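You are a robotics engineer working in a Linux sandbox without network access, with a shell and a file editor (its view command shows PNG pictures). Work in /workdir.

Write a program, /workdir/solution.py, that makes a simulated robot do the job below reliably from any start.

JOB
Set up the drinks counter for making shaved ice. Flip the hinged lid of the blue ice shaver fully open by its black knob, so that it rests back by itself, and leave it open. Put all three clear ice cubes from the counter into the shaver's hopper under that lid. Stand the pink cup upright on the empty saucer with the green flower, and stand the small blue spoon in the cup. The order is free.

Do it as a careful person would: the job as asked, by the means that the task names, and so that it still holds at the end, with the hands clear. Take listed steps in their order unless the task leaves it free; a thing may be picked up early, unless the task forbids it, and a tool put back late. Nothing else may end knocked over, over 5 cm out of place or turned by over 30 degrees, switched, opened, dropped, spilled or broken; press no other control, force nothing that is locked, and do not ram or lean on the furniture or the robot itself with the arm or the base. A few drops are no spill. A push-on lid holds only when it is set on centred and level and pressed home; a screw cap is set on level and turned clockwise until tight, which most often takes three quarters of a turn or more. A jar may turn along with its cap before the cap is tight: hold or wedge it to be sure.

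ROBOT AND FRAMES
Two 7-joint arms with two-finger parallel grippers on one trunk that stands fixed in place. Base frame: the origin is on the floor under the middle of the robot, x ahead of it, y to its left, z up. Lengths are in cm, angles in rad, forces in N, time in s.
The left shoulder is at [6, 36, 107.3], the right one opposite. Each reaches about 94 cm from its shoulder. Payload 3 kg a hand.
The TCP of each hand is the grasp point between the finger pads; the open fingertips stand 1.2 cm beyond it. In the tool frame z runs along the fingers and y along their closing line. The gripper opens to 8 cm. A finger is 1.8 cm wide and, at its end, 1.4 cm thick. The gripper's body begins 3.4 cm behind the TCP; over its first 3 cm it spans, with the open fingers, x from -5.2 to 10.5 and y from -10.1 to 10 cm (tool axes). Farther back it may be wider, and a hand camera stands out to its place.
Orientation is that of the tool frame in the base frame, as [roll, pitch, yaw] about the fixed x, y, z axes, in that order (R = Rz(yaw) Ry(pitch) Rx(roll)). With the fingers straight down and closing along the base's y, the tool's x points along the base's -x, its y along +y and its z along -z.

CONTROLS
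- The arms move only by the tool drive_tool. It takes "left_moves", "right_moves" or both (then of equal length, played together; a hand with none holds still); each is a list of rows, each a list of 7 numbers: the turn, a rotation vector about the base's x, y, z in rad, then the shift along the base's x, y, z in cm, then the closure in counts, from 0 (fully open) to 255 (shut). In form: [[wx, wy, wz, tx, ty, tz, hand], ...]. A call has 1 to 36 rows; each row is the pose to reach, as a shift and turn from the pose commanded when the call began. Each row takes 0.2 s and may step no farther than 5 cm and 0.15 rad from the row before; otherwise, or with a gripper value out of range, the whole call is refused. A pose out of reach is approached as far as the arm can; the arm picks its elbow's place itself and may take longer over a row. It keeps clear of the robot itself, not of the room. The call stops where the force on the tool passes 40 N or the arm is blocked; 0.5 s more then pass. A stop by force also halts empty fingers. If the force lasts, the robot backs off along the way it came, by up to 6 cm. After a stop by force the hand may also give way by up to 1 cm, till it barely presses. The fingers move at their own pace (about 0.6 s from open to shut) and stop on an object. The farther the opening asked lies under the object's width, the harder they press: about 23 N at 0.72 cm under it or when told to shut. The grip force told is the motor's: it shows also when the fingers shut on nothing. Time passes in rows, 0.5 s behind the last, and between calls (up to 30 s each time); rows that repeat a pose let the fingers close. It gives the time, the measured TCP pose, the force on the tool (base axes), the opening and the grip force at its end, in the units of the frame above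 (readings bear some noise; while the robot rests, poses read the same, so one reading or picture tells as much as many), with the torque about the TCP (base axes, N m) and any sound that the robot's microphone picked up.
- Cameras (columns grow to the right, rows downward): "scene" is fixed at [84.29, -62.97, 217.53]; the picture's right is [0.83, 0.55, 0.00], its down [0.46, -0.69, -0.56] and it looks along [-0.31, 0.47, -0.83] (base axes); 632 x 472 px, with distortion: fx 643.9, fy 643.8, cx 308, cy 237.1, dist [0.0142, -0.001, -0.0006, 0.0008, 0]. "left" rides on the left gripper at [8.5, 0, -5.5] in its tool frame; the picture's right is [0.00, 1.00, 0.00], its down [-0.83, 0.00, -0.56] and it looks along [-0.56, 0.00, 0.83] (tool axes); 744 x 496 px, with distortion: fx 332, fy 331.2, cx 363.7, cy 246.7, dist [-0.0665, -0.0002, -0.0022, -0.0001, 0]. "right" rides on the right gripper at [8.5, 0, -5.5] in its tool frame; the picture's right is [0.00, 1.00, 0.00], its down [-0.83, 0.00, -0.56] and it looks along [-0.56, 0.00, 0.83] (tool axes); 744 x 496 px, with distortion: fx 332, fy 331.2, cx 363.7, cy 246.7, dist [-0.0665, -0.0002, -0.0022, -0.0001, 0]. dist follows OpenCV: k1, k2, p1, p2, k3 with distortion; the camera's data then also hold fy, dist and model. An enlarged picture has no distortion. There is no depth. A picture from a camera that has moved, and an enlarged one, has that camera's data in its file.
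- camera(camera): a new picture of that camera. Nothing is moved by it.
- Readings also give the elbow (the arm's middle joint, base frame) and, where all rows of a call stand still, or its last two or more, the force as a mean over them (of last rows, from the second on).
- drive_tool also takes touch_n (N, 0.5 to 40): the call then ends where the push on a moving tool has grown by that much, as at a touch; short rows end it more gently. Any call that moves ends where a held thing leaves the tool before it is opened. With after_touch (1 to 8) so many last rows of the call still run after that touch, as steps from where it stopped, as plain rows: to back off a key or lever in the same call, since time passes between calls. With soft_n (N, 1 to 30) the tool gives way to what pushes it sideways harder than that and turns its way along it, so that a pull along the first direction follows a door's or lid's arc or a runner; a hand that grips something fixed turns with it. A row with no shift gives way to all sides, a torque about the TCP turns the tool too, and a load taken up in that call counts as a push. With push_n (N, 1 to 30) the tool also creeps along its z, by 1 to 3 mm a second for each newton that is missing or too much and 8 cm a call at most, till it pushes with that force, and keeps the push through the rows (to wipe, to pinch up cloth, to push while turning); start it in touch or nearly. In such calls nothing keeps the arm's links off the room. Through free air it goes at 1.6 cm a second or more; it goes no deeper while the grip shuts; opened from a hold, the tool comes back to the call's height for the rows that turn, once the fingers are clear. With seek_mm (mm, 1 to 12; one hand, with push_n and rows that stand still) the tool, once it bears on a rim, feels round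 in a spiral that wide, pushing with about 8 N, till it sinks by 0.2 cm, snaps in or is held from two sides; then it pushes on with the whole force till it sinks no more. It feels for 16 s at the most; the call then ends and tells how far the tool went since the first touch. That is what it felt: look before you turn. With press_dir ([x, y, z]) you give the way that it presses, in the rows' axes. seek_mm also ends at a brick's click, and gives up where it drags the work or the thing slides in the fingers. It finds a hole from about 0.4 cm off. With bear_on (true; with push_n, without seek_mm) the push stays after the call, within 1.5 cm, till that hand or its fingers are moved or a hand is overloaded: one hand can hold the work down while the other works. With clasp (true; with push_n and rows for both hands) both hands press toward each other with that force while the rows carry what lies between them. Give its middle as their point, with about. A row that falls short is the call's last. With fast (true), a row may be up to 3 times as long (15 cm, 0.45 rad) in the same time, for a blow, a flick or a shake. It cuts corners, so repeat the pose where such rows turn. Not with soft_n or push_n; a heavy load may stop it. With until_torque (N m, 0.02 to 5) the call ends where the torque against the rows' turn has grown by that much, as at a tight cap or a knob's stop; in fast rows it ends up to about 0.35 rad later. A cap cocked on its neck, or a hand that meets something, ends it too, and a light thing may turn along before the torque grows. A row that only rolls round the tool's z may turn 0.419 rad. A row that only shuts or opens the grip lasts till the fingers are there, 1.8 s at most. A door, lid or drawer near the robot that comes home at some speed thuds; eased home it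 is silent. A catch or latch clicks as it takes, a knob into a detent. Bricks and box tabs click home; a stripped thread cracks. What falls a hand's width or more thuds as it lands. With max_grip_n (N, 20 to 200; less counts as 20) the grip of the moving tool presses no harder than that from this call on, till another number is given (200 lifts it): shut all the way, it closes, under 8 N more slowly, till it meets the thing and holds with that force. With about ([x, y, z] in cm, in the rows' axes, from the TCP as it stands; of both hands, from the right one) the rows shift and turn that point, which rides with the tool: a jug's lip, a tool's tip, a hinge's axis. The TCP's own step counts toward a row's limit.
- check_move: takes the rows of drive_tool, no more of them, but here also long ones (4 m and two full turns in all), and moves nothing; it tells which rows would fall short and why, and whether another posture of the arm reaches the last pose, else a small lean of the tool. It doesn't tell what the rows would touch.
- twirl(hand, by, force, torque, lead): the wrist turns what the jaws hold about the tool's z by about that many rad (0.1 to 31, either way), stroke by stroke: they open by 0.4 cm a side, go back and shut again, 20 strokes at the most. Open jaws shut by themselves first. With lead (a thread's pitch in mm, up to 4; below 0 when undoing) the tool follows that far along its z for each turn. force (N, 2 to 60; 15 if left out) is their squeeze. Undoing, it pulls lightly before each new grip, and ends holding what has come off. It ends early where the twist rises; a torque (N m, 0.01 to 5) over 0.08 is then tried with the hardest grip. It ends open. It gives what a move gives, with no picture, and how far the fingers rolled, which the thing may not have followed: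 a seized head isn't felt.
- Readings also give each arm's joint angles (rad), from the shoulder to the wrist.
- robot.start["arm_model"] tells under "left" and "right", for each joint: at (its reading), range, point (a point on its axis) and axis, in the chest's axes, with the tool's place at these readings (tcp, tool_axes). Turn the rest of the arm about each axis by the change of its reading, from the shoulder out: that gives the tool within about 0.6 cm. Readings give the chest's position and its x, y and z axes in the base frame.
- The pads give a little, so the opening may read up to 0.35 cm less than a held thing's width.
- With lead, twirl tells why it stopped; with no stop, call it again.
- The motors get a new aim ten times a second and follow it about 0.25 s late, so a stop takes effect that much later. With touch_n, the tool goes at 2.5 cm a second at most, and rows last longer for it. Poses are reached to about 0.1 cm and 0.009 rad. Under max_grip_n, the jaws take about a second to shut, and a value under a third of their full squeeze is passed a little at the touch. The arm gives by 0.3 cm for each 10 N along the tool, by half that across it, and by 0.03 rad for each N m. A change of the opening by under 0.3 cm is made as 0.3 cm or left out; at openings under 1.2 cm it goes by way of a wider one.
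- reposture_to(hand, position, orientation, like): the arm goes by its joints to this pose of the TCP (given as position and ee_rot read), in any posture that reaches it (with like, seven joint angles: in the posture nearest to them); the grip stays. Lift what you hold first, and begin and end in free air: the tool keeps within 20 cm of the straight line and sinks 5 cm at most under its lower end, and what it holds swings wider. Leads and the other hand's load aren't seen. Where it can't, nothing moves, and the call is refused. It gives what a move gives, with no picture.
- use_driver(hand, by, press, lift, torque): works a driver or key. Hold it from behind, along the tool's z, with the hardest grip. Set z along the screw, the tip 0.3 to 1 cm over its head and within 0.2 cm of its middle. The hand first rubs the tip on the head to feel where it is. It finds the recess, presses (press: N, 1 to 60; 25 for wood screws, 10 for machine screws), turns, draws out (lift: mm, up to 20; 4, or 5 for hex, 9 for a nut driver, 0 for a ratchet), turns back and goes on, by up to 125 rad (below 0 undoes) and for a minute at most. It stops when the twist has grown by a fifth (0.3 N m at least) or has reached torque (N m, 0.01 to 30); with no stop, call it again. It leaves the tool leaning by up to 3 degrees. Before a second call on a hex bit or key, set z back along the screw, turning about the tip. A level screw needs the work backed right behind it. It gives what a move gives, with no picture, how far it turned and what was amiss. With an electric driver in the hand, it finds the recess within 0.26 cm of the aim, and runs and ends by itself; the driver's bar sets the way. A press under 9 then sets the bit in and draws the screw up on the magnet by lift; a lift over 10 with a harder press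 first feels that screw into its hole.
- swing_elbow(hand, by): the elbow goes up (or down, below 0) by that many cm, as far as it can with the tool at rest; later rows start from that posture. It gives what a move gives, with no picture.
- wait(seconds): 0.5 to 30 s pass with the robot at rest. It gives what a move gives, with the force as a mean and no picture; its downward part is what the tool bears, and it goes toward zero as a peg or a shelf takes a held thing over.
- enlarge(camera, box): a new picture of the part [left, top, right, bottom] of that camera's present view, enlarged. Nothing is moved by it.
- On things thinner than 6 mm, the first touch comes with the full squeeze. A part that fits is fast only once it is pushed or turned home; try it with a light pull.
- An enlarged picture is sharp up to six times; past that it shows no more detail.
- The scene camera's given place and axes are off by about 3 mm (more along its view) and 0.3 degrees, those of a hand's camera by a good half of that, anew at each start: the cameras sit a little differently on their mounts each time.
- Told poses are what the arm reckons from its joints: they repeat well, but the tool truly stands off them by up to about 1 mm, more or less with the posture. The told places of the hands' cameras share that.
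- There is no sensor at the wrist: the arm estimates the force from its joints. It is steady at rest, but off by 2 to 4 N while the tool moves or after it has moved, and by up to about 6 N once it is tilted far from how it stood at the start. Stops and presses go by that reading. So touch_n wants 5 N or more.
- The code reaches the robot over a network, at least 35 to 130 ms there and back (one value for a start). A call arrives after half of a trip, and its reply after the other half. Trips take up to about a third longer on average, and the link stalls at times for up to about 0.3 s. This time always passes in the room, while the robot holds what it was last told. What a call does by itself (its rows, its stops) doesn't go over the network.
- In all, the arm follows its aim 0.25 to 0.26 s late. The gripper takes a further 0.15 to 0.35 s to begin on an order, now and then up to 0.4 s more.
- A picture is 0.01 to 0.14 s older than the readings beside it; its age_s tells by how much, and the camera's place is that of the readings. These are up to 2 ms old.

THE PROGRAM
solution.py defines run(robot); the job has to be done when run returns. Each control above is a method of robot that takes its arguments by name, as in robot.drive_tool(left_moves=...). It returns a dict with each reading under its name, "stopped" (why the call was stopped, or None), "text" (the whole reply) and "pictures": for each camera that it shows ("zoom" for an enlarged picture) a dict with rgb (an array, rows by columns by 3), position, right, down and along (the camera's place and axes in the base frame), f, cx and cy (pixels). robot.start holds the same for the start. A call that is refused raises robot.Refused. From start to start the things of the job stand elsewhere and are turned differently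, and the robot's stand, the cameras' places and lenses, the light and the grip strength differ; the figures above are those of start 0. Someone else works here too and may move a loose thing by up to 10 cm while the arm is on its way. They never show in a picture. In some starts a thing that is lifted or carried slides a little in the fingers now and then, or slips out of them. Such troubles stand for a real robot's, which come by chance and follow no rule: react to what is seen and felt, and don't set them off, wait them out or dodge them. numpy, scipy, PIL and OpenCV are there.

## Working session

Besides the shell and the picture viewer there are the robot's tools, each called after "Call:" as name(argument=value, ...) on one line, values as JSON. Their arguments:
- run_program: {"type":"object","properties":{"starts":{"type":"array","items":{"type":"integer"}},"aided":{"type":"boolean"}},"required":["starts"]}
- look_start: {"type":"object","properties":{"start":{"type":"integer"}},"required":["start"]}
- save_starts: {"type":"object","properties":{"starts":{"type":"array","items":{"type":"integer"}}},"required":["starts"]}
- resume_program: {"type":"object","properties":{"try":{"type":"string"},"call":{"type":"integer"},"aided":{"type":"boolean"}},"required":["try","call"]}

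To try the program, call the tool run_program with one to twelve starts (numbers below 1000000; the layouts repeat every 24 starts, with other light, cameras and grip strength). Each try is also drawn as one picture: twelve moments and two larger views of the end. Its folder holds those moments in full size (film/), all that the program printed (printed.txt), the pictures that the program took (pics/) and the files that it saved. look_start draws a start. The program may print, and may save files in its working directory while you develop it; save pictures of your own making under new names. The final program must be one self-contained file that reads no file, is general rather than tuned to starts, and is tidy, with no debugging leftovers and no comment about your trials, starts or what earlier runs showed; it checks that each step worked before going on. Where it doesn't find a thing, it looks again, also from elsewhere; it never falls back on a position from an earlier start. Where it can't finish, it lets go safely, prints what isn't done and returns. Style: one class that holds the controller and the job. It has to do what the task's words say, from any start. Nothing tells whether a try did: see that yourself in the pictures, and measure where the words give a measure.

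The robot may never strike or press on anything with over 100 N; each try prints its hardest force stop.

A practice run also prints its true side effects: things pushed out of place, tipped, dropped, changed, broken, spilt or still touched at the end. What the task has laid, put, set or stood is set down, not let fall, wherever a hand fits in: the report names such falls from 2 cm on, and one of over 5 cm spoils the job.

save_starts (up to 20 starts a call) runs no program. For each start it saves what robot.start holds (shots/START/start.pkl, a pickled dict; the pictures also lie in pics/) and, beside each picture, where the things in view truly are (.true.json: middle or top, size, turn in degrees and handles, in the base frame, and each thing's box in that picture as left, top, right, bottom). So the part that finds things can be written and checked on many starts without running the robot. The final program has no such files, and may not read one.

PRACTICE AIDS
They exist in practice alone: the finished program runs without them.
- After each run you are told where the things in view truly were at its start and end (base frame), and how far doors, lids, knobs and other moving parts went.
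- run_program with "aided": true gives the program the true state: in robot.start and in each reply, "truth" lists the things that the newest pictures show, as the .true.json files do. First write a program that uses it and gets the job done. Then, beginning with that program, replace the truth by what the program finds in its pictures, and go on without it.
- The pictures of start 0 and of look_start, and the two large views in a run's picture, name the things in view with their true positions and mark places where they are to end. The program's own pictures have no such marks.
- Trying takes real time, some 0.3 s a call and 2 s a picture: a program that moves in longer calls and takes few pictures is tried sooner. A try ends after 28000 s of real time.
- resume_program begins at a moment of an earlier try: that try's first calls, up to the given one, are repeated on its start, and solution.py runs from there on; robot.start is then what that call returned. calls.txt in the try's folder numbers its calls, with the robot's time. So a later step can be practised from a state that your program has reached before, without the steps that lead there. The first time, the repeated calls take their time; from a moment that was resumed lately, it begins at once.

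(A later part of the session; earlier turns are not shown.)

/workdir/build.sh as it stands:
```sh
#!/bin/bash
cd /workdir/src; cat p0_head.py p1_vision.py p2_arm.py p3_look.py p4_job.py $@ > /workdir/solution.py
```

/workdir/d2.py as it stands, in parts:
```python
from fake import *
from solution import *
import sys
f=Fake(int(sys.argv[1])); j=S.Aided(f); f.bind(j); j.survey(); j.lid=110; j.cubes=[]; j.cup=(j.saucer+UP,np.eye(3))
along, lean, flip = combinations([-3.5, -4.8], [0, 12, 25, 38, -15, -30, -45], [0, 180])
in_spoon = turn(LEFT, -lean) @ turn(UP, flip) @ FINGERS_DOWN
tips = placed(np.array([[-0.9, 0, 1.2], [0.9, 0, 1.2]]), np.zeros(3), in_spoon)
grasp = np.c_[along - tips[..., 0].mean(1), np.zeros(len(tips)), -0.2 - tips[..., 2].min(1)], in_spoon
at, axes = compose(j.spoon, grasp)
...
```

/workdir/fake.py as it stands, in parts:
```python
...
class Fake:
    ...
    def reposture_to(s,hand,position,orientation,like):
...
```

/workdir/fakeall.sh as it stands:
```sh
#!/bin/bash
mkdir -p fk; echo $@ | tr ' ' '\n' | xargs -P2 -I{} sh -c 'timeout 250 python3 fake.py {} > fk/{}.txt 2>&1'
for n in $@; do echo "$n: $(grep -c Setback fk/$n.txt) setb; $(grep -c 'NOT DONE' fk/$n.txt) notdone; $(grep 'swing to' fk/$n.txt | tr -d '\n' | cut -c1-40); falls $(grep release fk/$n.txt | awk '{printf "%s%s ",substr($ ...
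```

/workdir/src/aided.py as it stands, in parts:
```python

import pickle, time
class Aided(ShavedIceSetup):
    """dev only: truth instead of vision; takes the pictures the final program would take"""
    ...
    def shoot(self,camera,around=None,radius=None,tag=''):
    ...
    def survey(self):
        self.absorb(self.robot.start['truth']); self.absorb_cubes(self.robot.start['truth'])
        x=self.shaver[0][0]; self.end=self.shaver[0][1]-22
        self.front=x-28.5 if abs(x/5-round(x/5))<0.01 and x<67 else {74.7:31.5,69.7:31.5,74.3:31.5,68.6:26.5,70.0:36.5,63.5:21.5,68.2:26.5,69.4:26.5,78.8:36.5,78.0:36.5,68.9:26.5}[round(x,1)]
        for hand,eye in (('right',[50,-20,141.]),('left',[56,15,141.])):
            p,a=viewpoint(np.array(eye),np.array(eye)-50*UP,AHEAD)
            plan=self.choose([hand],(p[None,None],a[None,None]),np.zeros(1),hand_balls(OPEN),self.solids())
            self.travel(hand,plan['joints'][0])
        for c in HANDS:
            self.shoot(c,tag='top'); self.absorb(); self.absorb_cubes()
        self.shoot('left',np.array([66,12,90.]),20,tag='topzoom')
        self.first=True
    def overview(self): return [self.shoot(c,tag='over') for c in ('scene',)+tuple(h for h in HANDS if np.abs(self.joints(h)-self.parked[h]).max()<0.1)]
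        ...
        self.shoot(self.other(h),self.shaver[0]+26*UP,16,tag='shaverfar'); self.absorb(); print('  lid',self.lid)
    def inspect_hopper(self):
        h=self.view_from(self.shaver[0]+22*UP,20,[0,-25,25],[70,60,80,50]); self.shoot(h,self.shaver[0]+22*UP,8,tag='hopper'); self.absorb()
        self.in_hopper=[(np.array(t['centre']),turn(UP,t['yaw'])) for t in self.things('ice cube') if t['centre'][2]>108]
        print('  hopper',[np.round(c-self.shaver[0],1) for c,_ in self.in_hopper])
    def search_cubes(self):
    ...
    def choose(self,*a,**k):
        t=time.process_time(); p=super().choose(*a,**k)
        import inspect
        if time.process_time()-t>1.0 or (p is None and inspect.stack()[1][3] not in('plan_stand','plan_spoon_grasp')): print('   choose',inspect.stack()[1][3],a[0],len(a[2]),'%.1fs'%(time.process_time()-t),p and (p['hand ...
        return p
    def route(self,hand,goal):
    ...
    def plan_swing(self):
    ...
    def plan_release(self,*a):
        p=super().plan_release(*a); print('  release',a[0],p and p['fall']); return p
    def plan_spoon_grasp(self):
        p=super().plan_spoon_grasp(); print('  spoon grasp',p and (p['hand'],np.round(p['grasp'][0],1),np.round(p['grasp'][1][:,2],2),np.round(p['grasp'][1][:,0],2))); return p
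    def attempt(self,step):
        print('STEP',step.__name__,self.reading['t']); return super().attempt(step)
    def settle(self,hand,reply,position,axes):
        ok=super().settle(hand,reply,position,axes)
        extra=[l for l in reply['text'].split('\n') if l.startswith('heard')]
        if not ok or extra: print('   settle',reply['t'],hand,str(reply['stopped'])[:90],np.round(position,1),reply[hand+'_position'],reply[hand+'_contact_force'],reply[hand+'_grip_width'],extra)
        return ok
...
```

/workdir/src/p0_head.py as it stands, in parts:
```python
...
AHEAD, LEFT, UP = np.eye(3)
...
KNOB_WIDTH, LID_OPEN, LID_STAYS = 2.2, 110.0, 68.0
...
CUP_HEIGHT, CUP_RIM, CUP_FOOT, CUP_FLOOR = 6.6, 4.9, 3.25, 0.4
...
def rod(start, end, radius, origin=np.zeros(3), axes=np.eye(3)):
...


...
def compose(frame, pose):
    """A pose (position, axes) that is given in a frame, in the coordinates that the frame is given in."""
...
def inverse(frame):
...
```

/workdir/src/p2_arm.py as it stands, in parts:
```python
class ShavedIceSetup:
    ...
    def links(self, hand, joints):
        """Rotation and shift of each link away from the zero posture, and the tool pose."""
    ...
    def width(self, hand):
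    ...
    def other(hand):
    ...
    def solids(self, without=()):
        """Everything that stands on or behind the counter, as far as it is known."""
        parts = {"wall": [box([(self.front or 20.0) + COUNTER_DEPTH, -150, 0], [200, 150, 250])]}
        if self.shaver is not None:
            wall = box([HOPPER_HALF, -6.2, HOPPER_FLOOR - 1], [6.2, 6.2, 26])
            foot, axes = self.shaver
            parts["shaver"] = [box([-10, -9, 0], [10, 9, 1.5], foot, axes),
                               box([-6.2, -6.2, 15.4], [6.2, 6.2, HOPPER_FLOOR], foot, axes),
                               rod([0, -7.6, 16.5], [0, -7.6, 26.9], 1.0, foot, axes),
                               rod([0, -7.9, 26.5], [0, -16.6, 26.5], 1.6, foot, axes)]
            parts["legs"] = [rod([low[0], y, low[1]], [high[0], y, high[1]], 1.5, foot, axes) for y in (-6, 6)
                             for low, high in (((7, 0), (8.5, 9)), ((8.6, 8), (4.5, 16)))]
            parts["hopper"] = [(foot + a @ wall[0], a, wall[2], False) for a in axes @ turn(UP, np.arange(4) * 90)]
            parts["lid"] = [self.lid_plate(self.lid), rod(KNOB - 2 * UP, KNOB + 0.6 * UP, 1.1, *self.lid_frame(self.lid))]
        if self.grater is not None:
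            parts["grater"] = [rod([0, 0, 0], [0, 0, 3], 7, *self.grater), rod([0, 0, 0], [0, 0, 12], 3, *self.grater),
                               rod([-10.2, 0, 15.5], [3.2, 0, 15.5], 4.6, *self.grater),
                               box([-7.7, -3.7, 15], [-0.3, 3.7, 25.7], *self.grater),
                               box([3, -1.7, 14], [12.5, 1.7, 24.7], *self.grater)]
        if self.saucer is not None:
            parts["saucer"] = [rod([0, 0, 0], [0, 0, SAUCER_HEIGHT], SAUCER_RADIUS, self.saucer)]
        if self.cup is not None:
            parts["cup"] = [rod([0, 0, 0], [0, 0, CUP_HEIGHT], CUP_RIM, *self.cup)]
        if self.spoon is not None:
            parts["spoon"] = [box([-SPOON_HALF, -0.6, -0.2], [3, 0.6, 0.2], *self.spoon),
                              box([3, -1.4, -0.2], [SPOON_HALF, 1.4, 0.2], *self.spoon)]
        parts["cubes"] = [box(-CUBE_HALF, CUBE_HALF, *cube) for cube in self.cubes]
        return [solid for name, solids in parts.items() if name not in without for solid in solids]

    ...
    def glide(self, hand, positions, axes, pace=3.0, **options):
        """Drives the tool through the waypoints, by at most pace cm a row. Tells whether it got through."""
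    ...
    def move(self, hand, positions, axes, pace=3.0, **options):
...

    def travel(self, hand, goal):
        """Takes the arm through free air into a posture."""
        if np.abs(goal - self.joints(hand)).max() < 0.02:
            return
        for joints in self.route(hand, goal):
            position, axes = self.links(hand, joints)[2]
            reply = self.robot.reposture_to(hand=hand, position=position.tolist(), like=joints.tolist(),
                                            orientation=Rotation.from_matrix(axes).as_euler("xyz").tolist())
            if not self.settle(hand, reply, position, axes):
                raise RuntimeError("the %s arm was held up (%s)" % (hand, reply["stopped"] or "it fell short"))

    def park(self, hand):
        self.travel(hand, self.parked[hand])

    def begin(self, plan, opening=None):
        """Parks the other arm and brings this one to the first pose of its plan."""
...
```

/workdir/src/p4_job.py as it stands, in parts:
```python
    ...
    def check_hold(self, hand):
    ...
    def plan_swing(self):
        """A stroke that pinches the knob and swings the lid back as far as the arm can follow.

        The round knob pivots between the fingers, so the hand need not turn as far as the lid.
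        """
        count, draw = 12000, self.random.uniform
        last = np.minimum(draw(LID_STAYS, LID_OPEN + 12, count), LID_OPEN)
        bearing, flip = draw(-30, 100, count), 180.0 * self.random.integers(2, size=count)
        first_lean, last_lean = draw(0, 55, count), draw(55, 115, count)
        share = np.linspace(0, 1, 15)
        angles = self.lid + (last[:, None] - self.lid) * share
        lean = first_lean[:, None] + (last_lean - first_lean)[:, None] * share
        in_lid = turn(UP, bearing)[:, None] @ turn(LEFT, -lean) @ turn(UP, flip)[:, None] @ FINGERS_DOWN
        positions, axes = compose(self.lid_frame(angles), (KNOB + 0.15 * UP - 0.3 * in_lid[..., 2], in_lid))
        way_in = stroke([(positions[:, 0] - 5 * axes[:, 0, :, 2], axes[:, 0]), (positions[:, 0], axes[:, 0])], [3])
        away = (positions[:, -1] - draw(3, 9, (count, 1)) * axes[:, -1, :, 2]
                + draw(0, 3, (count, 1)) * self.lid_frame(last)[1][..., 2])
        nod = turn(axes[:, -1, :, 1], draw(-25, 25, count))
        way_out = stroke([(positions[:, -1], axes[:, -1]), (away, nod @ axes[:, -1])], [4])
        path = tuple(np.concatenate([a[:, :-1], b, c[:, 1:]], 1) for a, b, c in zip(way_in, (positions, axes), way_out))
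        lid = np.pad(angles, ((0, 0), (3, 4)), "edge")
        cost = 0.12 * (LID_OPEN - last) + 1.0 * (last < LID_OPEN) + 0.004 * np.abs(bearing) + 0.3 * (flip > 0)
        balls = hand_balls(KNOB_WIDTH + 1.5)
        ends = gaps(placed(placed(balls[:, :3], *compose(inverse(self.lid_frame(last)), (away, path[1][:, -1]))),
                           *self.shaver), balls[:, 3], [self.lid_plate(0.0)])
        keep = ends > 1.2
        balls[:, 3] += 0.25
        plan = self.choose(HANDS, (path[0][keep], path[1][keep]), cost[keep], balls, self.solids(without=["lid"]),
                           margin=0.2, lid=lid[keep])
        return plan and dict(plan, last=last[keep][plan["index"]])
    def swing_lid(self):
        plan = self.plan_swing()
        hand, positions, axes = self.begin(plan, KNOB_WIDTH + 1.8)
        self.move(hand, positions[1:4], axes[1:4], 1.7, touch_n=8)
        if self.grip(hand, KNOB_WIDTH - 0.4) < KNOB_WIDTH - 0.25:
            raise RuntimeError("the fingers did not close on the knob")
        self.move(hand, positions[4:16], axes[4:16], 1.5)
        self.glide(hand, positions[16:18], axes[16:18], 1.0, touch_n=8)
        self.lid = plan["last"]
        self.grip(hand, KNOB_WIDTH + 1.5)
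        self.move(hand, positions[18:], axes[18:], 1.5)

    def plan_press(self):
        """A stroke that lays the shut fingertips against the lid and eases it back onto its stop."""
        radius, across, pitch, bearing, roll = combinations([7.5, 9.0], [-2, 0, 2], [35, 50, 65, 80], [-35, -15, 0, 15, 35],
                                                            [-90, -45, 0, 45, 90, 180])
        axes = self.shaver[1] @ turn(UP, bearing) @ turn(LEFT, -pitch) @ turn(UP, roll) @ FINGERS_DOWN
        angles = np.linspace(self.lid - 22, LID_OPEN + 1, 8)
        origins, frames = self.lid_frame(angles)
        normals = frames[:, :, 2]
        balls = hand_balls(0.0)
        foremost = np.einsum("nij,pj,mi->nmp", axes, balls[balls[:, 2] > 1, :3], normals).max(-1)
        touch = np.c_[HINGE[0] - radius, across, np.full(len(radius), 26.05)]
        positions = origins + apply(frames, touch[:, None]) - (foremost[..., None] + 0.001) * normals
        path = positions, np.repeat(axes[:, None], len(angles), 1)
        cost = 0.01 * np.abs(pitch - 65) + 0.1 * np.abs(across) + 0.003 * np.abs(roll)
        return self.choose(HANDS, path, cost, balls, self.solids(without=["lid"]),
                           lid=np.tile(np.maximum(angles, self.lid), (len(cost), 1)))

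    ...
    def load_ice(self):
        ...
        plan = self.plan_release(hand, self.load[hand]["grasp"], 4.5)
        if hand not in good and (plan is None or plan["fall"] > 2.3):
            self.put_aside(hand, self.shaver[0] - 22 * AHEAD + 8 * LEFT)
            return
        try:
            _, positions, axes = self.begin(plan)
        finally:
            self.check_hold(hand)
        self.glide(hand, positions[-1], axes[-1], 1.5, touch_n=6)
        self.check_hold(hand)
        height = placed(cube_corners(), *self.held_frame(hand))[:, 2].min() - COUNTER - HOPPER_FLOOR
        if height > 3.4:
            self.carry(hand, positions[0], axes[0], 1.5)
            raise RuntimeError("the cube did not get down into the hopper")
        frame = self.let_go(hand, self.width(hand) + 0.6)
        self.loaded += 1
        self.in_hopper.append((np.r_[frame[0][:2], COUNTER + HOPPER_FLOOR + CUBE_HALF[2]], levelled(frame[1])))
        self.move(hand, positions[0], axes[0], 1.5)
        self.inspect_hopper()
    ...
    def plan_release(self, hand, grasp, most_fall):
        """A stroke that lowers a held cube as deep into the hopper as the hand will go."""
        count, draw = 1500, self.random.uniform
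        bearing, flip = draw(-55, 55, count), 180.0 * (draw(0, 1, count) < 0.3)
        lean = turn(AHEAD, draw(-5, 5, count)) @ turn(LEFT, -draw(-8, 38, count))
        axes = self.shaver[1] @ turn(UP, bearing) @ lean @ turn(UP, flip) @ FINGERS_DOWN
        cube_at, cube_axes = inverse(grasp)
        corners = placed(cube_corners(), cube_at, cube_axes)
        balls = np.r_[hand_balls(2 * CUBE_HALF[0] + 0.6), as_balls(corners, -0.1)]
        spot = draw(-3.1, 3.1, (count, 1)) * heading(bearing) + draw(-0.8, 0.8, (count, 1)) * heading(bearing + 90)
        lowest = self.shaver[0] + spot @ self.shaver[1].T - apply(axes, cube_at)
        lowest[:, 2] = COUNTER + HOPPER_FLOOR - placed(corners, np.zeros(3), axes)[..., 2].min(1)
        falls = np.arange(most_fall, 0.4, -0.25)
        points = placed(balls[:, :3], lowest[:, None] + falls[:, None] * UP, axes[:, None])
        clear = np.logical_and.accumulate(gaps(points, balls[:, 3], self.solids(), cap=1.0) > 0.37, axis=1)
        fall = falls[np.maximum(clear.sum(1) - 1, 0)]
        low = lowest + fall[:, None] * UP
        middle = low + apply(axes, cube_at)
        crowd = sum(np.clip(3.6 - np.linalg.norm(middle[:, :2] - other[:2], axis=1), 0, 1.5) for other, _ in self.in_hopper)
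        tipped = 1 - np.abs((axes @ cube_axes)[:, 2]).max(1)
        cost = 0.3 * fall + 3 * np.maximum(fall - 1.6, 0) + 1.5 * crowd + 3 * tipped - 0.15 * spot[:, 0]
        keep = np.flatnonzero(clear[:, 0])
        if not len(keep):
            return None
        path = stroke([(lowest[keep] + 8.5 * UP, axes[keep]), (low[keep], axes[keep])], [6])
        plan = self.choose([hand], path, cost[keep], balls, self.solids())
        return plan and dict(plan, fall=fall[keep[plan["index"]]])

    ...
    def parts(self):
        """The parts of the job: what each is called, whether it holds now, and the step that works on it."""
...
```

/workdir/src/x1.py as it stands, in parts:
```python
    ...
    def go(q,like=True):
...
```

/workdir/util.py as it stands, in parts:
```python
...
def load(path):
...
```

View /workdir/v/a.png

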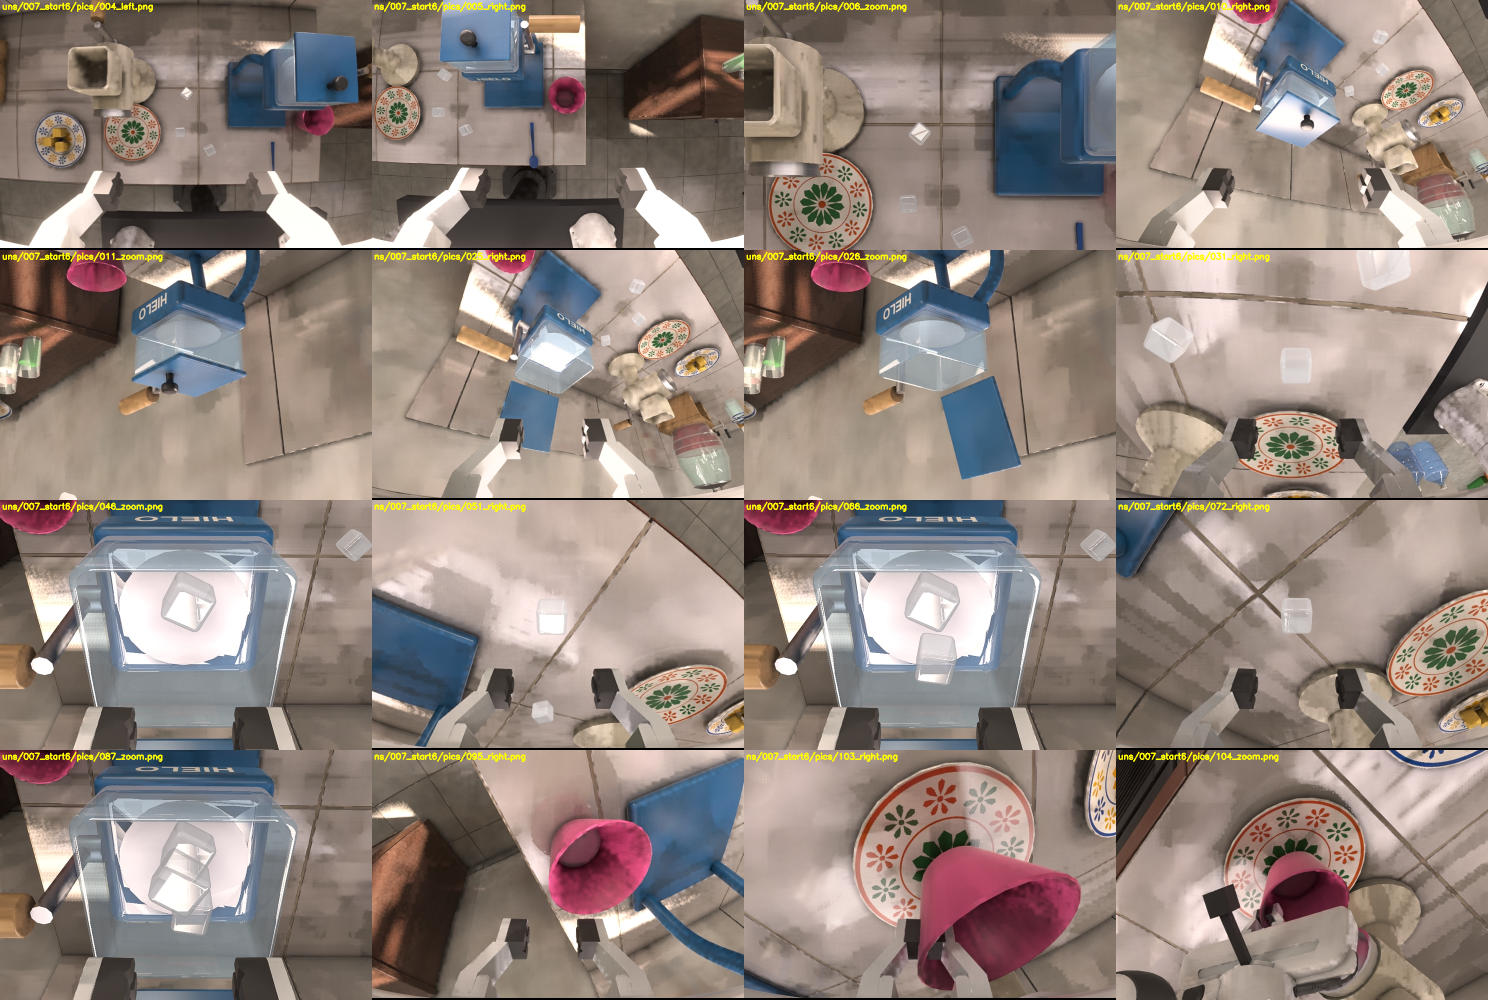

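```bash
cd /workdir && python3 - <<'E'
p='src/p2_arm.py'; s=open(p).read()
a=s.index("    def travel("); b=s.index("    def park(")
s=s[:a]+'''    def hop(self, hand, joints, splits=2):
        """Moves the joints straight to a posture; in halves, or by rows, where the arm refuses that."""
        position, axes = self.links(hand, joints)[2]
        try:
            reply = self.robot.reposture_to(hand=hand, position=position.tolist(), like=joints.tolist(),
                                            orientation=Rotation.from_matrix(axes).as_euler("xyz").tolist())
        except self.robot.Refused:
            if not splits:
                return self.move(hand, *self.links(hand, np.linspace(self.joints(hand), joints, 4)[1:])[2])
            self.hop(hand, (self.joints(hand) + joints) / 2, splits - 1)
            return self.hop(hand, joints, splits - 1)
        if not self.settle(hand, reply, position, axes):
            raise RuntimeError("the %s arm was held up (%s)" % (hand, reply["stopped"] or "it fell short"))

    def travel(self, hand, goal):
        """Takes the arm through free air into a posture."""
        if np.abs(goal - self.joints(hand)).max() > 0.04:
            for joints in self.route(hand, goal):
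                self.hop(hand, joints)

'''+s[b:]
s=s.replace('''            parts["cup"] = [rod([0, 0, 0], [0, 0, CUP_HEIGHT], CUP_RIM, *self.cup)]
''','''            parts["cup"] = [rod([0, 0, 0], [0, 0, CUP_HEIGHT], CUP_RIM, *self.cup)]
''')
open(p,'w').write(s)
p='src/p4_job.py'; s=open(p).read()
s=s.replace("last = np.minimum(draw(LID_STAYS, LID_OPEN + 12, count), LID_OPEN)","last = np.minimum(draw(LID_STAYS, LID_OPEN + 14, count), LID_OPEN + 3)")
s=s.replace("cost = 0.12 * (LID_OPEN - last) + 1.0 * (last < LID_OPEN) +","cost = 0.12 * (LID_OPEN + 3 - last) + 1.0 * (last < LID_OPEN + 3) +")
s=s.replace('''        self.lid = plan["last"]
''','''        self.lid = min(plan["last"], LID_OPEN)
''')
s=s.replace('''        plan = self.plan_swing()
        hand, positions, axes = self.begin(plan, KNOB_WIDTH + 1.8)
''','''        plan = self.plan_swing()
        hand, positions, axes = self.begin(plan, KNOB_WIDTH + 1.8)
        planned_for = self.shaver
        if self.look_again_at_shaver(hand) > 1:
            raise RuntimeError("the shaver is not where it was seen")
        positions, axes = compose(self.shaver, compose(inverse(planned_for), (positions, axes)))
''')
s=s.replace("angles = np.linspace(self.lid - 22, LID_OPEN + 1, 8)","angles = np.linspace(self.lid - 22, LID_OPEN + 3, 8)")
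s=s.replace('''        self.glide(hand, positions[-1], axes[-1], 1.5, touch_n=6)
        self.check_hold(hand)
        height =''','''        if self.look_again_at_shaver(hand) > 1:
            raise RuntimeError("the shaver is not where it was seen")
        self.glide(hand, positions[-1], axes[-1], 1.5, touch_n=6)
        self.check_hold(hand)
        height =''')
s=s.replace("cost = 0.3 * fall + 3 * np.maximum(fall - 1.6, 0) + 1.5 * crowd + 3 * tipped - 0.15 * spot[:, 0]","cost = 0.3 * fall + 4 * np.maximum(fall - 1.8, 0) + 1.5 * crowd + 3 * tipped - 0.5 * spot[:, 0]")
s=s.replace("crowd = sum(np.clip(3.6 - np.linalg.norm(middle[:, :2] - other[:2], axis=1), 0, 1.5) for other, _ in self.in_hopper)","crowd = sum(np.maximum(3.2 - np.linalg.norm(middle[:, :2] - other[:2], axis=1), 0) for other, _ in self.in_hopper)")
open(p,'w').write(s)
p='src/aided.py'; s=open(p).read()
s=s.replace("""        self.shoot('left',np.array([66,12,90.]),20,tag='topzoom')
""","""        for c,pt in (('left',[66,12,90.]),('right',[50,0,90.])): self.shoot(c,np.array(pt),19,tag='topzoom')
        for k in self.cubes: self.shoot('left',k[0],7,tag='cubezoom')
        self.shoot('right',self.shaver[0]+26*UP,12,tag='shavertop')
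""")
s=s.replace("""    def inspect_hopper(self):""","""    def look_again_at_shaver(self,hand):
        self.shoot(hand,tag='knobclose' if self.load[hand] is None else 'overhopper'); return 0
    def inspect_hopper(self):""")
s=s.replace("""        if not ok or extra: print(""","""        if extra or (not ok and 'as much as was asked' not in str(reply['stopped'])): print(""")
s=s.replace("""    def attempt(self,step):""","""    def check_hold(self,hand):
        w=self.width(hand); l=self.load[hand]
        if abs(w-l.get('w',9))>0.08: print('   width',l['name'],w,self.reading['t'])
        l['w']=w; super().check_hold(hand)
    def attempt(self,step):""")
s=s.replace("p and (p['hand'],np.round(p['grasp'][0],1),np.round(p['grasp'][1][:,2],2),np.round(p['grasp'][1][:,0],2)))","p and (p['hand'],np.round(p['grasp'][0],1).tolist(),round(p['grasp'][1][0,2],2),round(p['grasp'][1][0,0],1)).__repr__().replace('np.float64',''))")
s=s.replace("if time.process_time()-t>1.0 or (p is None and inspect.stack()[1][3] not in('plan_stand','plan_spoon_grasp')):","if time.process_time()-t>4.0:")
s=s.replace("print('  release',a[0],p and p['fall']); return p","a[1][0][2]!=0.55 and print('  release',a[0],p and p['fall']); return p")
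s=s.replace("[np.round(c-self.shaver[0],1) for c,_ in self.in_hopper]","[np.round(c-self.shaver[0],1).tolist() for c,_ in self.in_hopper]")
# keep the tool's reply short: log to a file
s=s.replace("import pickle, time\n","import pickle, time, builtins\ndef print(*a):\n    if __name__=='solution' and __import__('sys').argv[0].endswith(('fake.py','d1.py','d2.py')): return builtins.print(*a)\n    with open('log.txt','a') as f: builtins.print(*a,file=f)\n    if str(a[0]).startswith(('NOT','Setb')): builtins.print(*a)\n")
open(p,'w').write(s)
E
./build.sh aided.py; ./fakeall.sh 1 6 8 21; grep hopper fk/6.txt fk/21.txt
```

```text
1: 1 setb; 0 notdone;   swing to 74; falls l1.75 l2.25 ; 1 robot time 193.3 calls 154 cpu 18
6: 0 setb; 0 notdone;   swing to 113; falls ; 6 robot time 170.5 calls 148 cpu 18
8: 0 setb; 0 notdone;   swing to 88; falls l2.25 ; 8 robot time 196.1 calls 160 cpu 16
21: 0 setb; 0 notdone;   swing to 71; falls r1.25 r1.5 ; 21 robot time 175.3 calls 142 cpu 13
fk/6.txt:  hopper [[2.3, -0.4, 21.7]]
fk/6.txt:  hopper [[2.3, -0.4, 21.7], [-1.1, -0.2, 21.7]]
fk/6.txt:  hopper [[2.3, -0.4, 21.7], [2.0, -0.7, 21.7], [-1.1, -0.2, 21.7]]
fk/6.txt:Done: all ice cubes are in the hopper.
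fk/21.txt:  hopper [[0.7, -0.3, 21.7]]
fk/21.txt:  hopper [[0.7, -0.3, 21.7], [-2.4, -0.1, 21.7]]
fk/21.txt:  hopper [[0.7, -0.3, 21.7], [-2.4, -0.1, 21.7], [0.4, 0.2, 21.7]]
fk/21.txt:Done: all ice cubes are in the hopper.
```

```bash
cd /workdir && python3 - <<'E'
p='src/p4_job.py'; s=open(p).read()
s=s.replace("""        cost = 0.3 * fall + 4 * np.maximum(fall - 1.8, 0) + 1.5 * crowd + 3 * tipped - 0.5 * spot[:, 0]""","""        depth = {0: -0.6, 1: 0.3}.get(len(self.in_hopper), 0) * spot[:, 0]
        cost = 0.3 * fall + 4 * np.maximum(fall - 1.8, 0) + 1.5 * crowd + 3 * tipped + depth""")
s=s.replace('''        """A stroke that lowers a held cube as deep into the hopper as the hand will go."""''','''        """A stroke that lowers a held cube as deep into the hopper as the hand will go, filling it from the back."""''')
open(p,'w').write(s)
p='src/aided.py'; s=open(p).read()
s=s.replace("a[1][0][2]!=0.55 and print(","a[2]>4.2 and print(")
open(p,'w').write(s)
E
grep -B3 -A3 Setback fk/1.txt | cut -c1-150; ./build.sh aided.py; ./fakeall.sh 6 21; grep -h "hopper \[" fk/6.txt fk/21.txt
```

```text
STEP load_ice 92.3
   width cube 2.76 107.2
  release left 2.25
Setback: no free way for the left arm.
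STEP load_ice 116.8
   width cube 2.76 126.3
  hopper [[0.1, -0.5, 21.7], [-2.0, -0.1, 21.7], [1.1, -0.4, 21.7]]
6: 0 setb; 0 notdone;   swing to 113; falls r1.75 r1.75 r1.25 ; 6 robot time 171.0 calls 148 cpu 18
21: 0 setb; 0 notdone;   swing to 71; falls r1.75 r1.25 r1.5 ; 21 robot time 175.3 calls 142 cpu 14
  hopper [[2.3, -0.4, 21.7]]
  hopper [[2.3, -0.4, 21.7], [-2.4, 0.0, 21.7]]
  hopper [[2.3, -0.4, 21.7], [-0.9, 0.6, 21.7], [-2.4, 0.0, 21.7]]
  hopper [[0.7, -0.3, 21.7]]
  hopper [[0.7, -0.3, 21.7], [-2.4, -0.1, 21.7]]
  hopper [[0.7, -0.3, 21.7], [-2.4, -0.1, 21.7], [0.4, 0.2, 21.7]]
```

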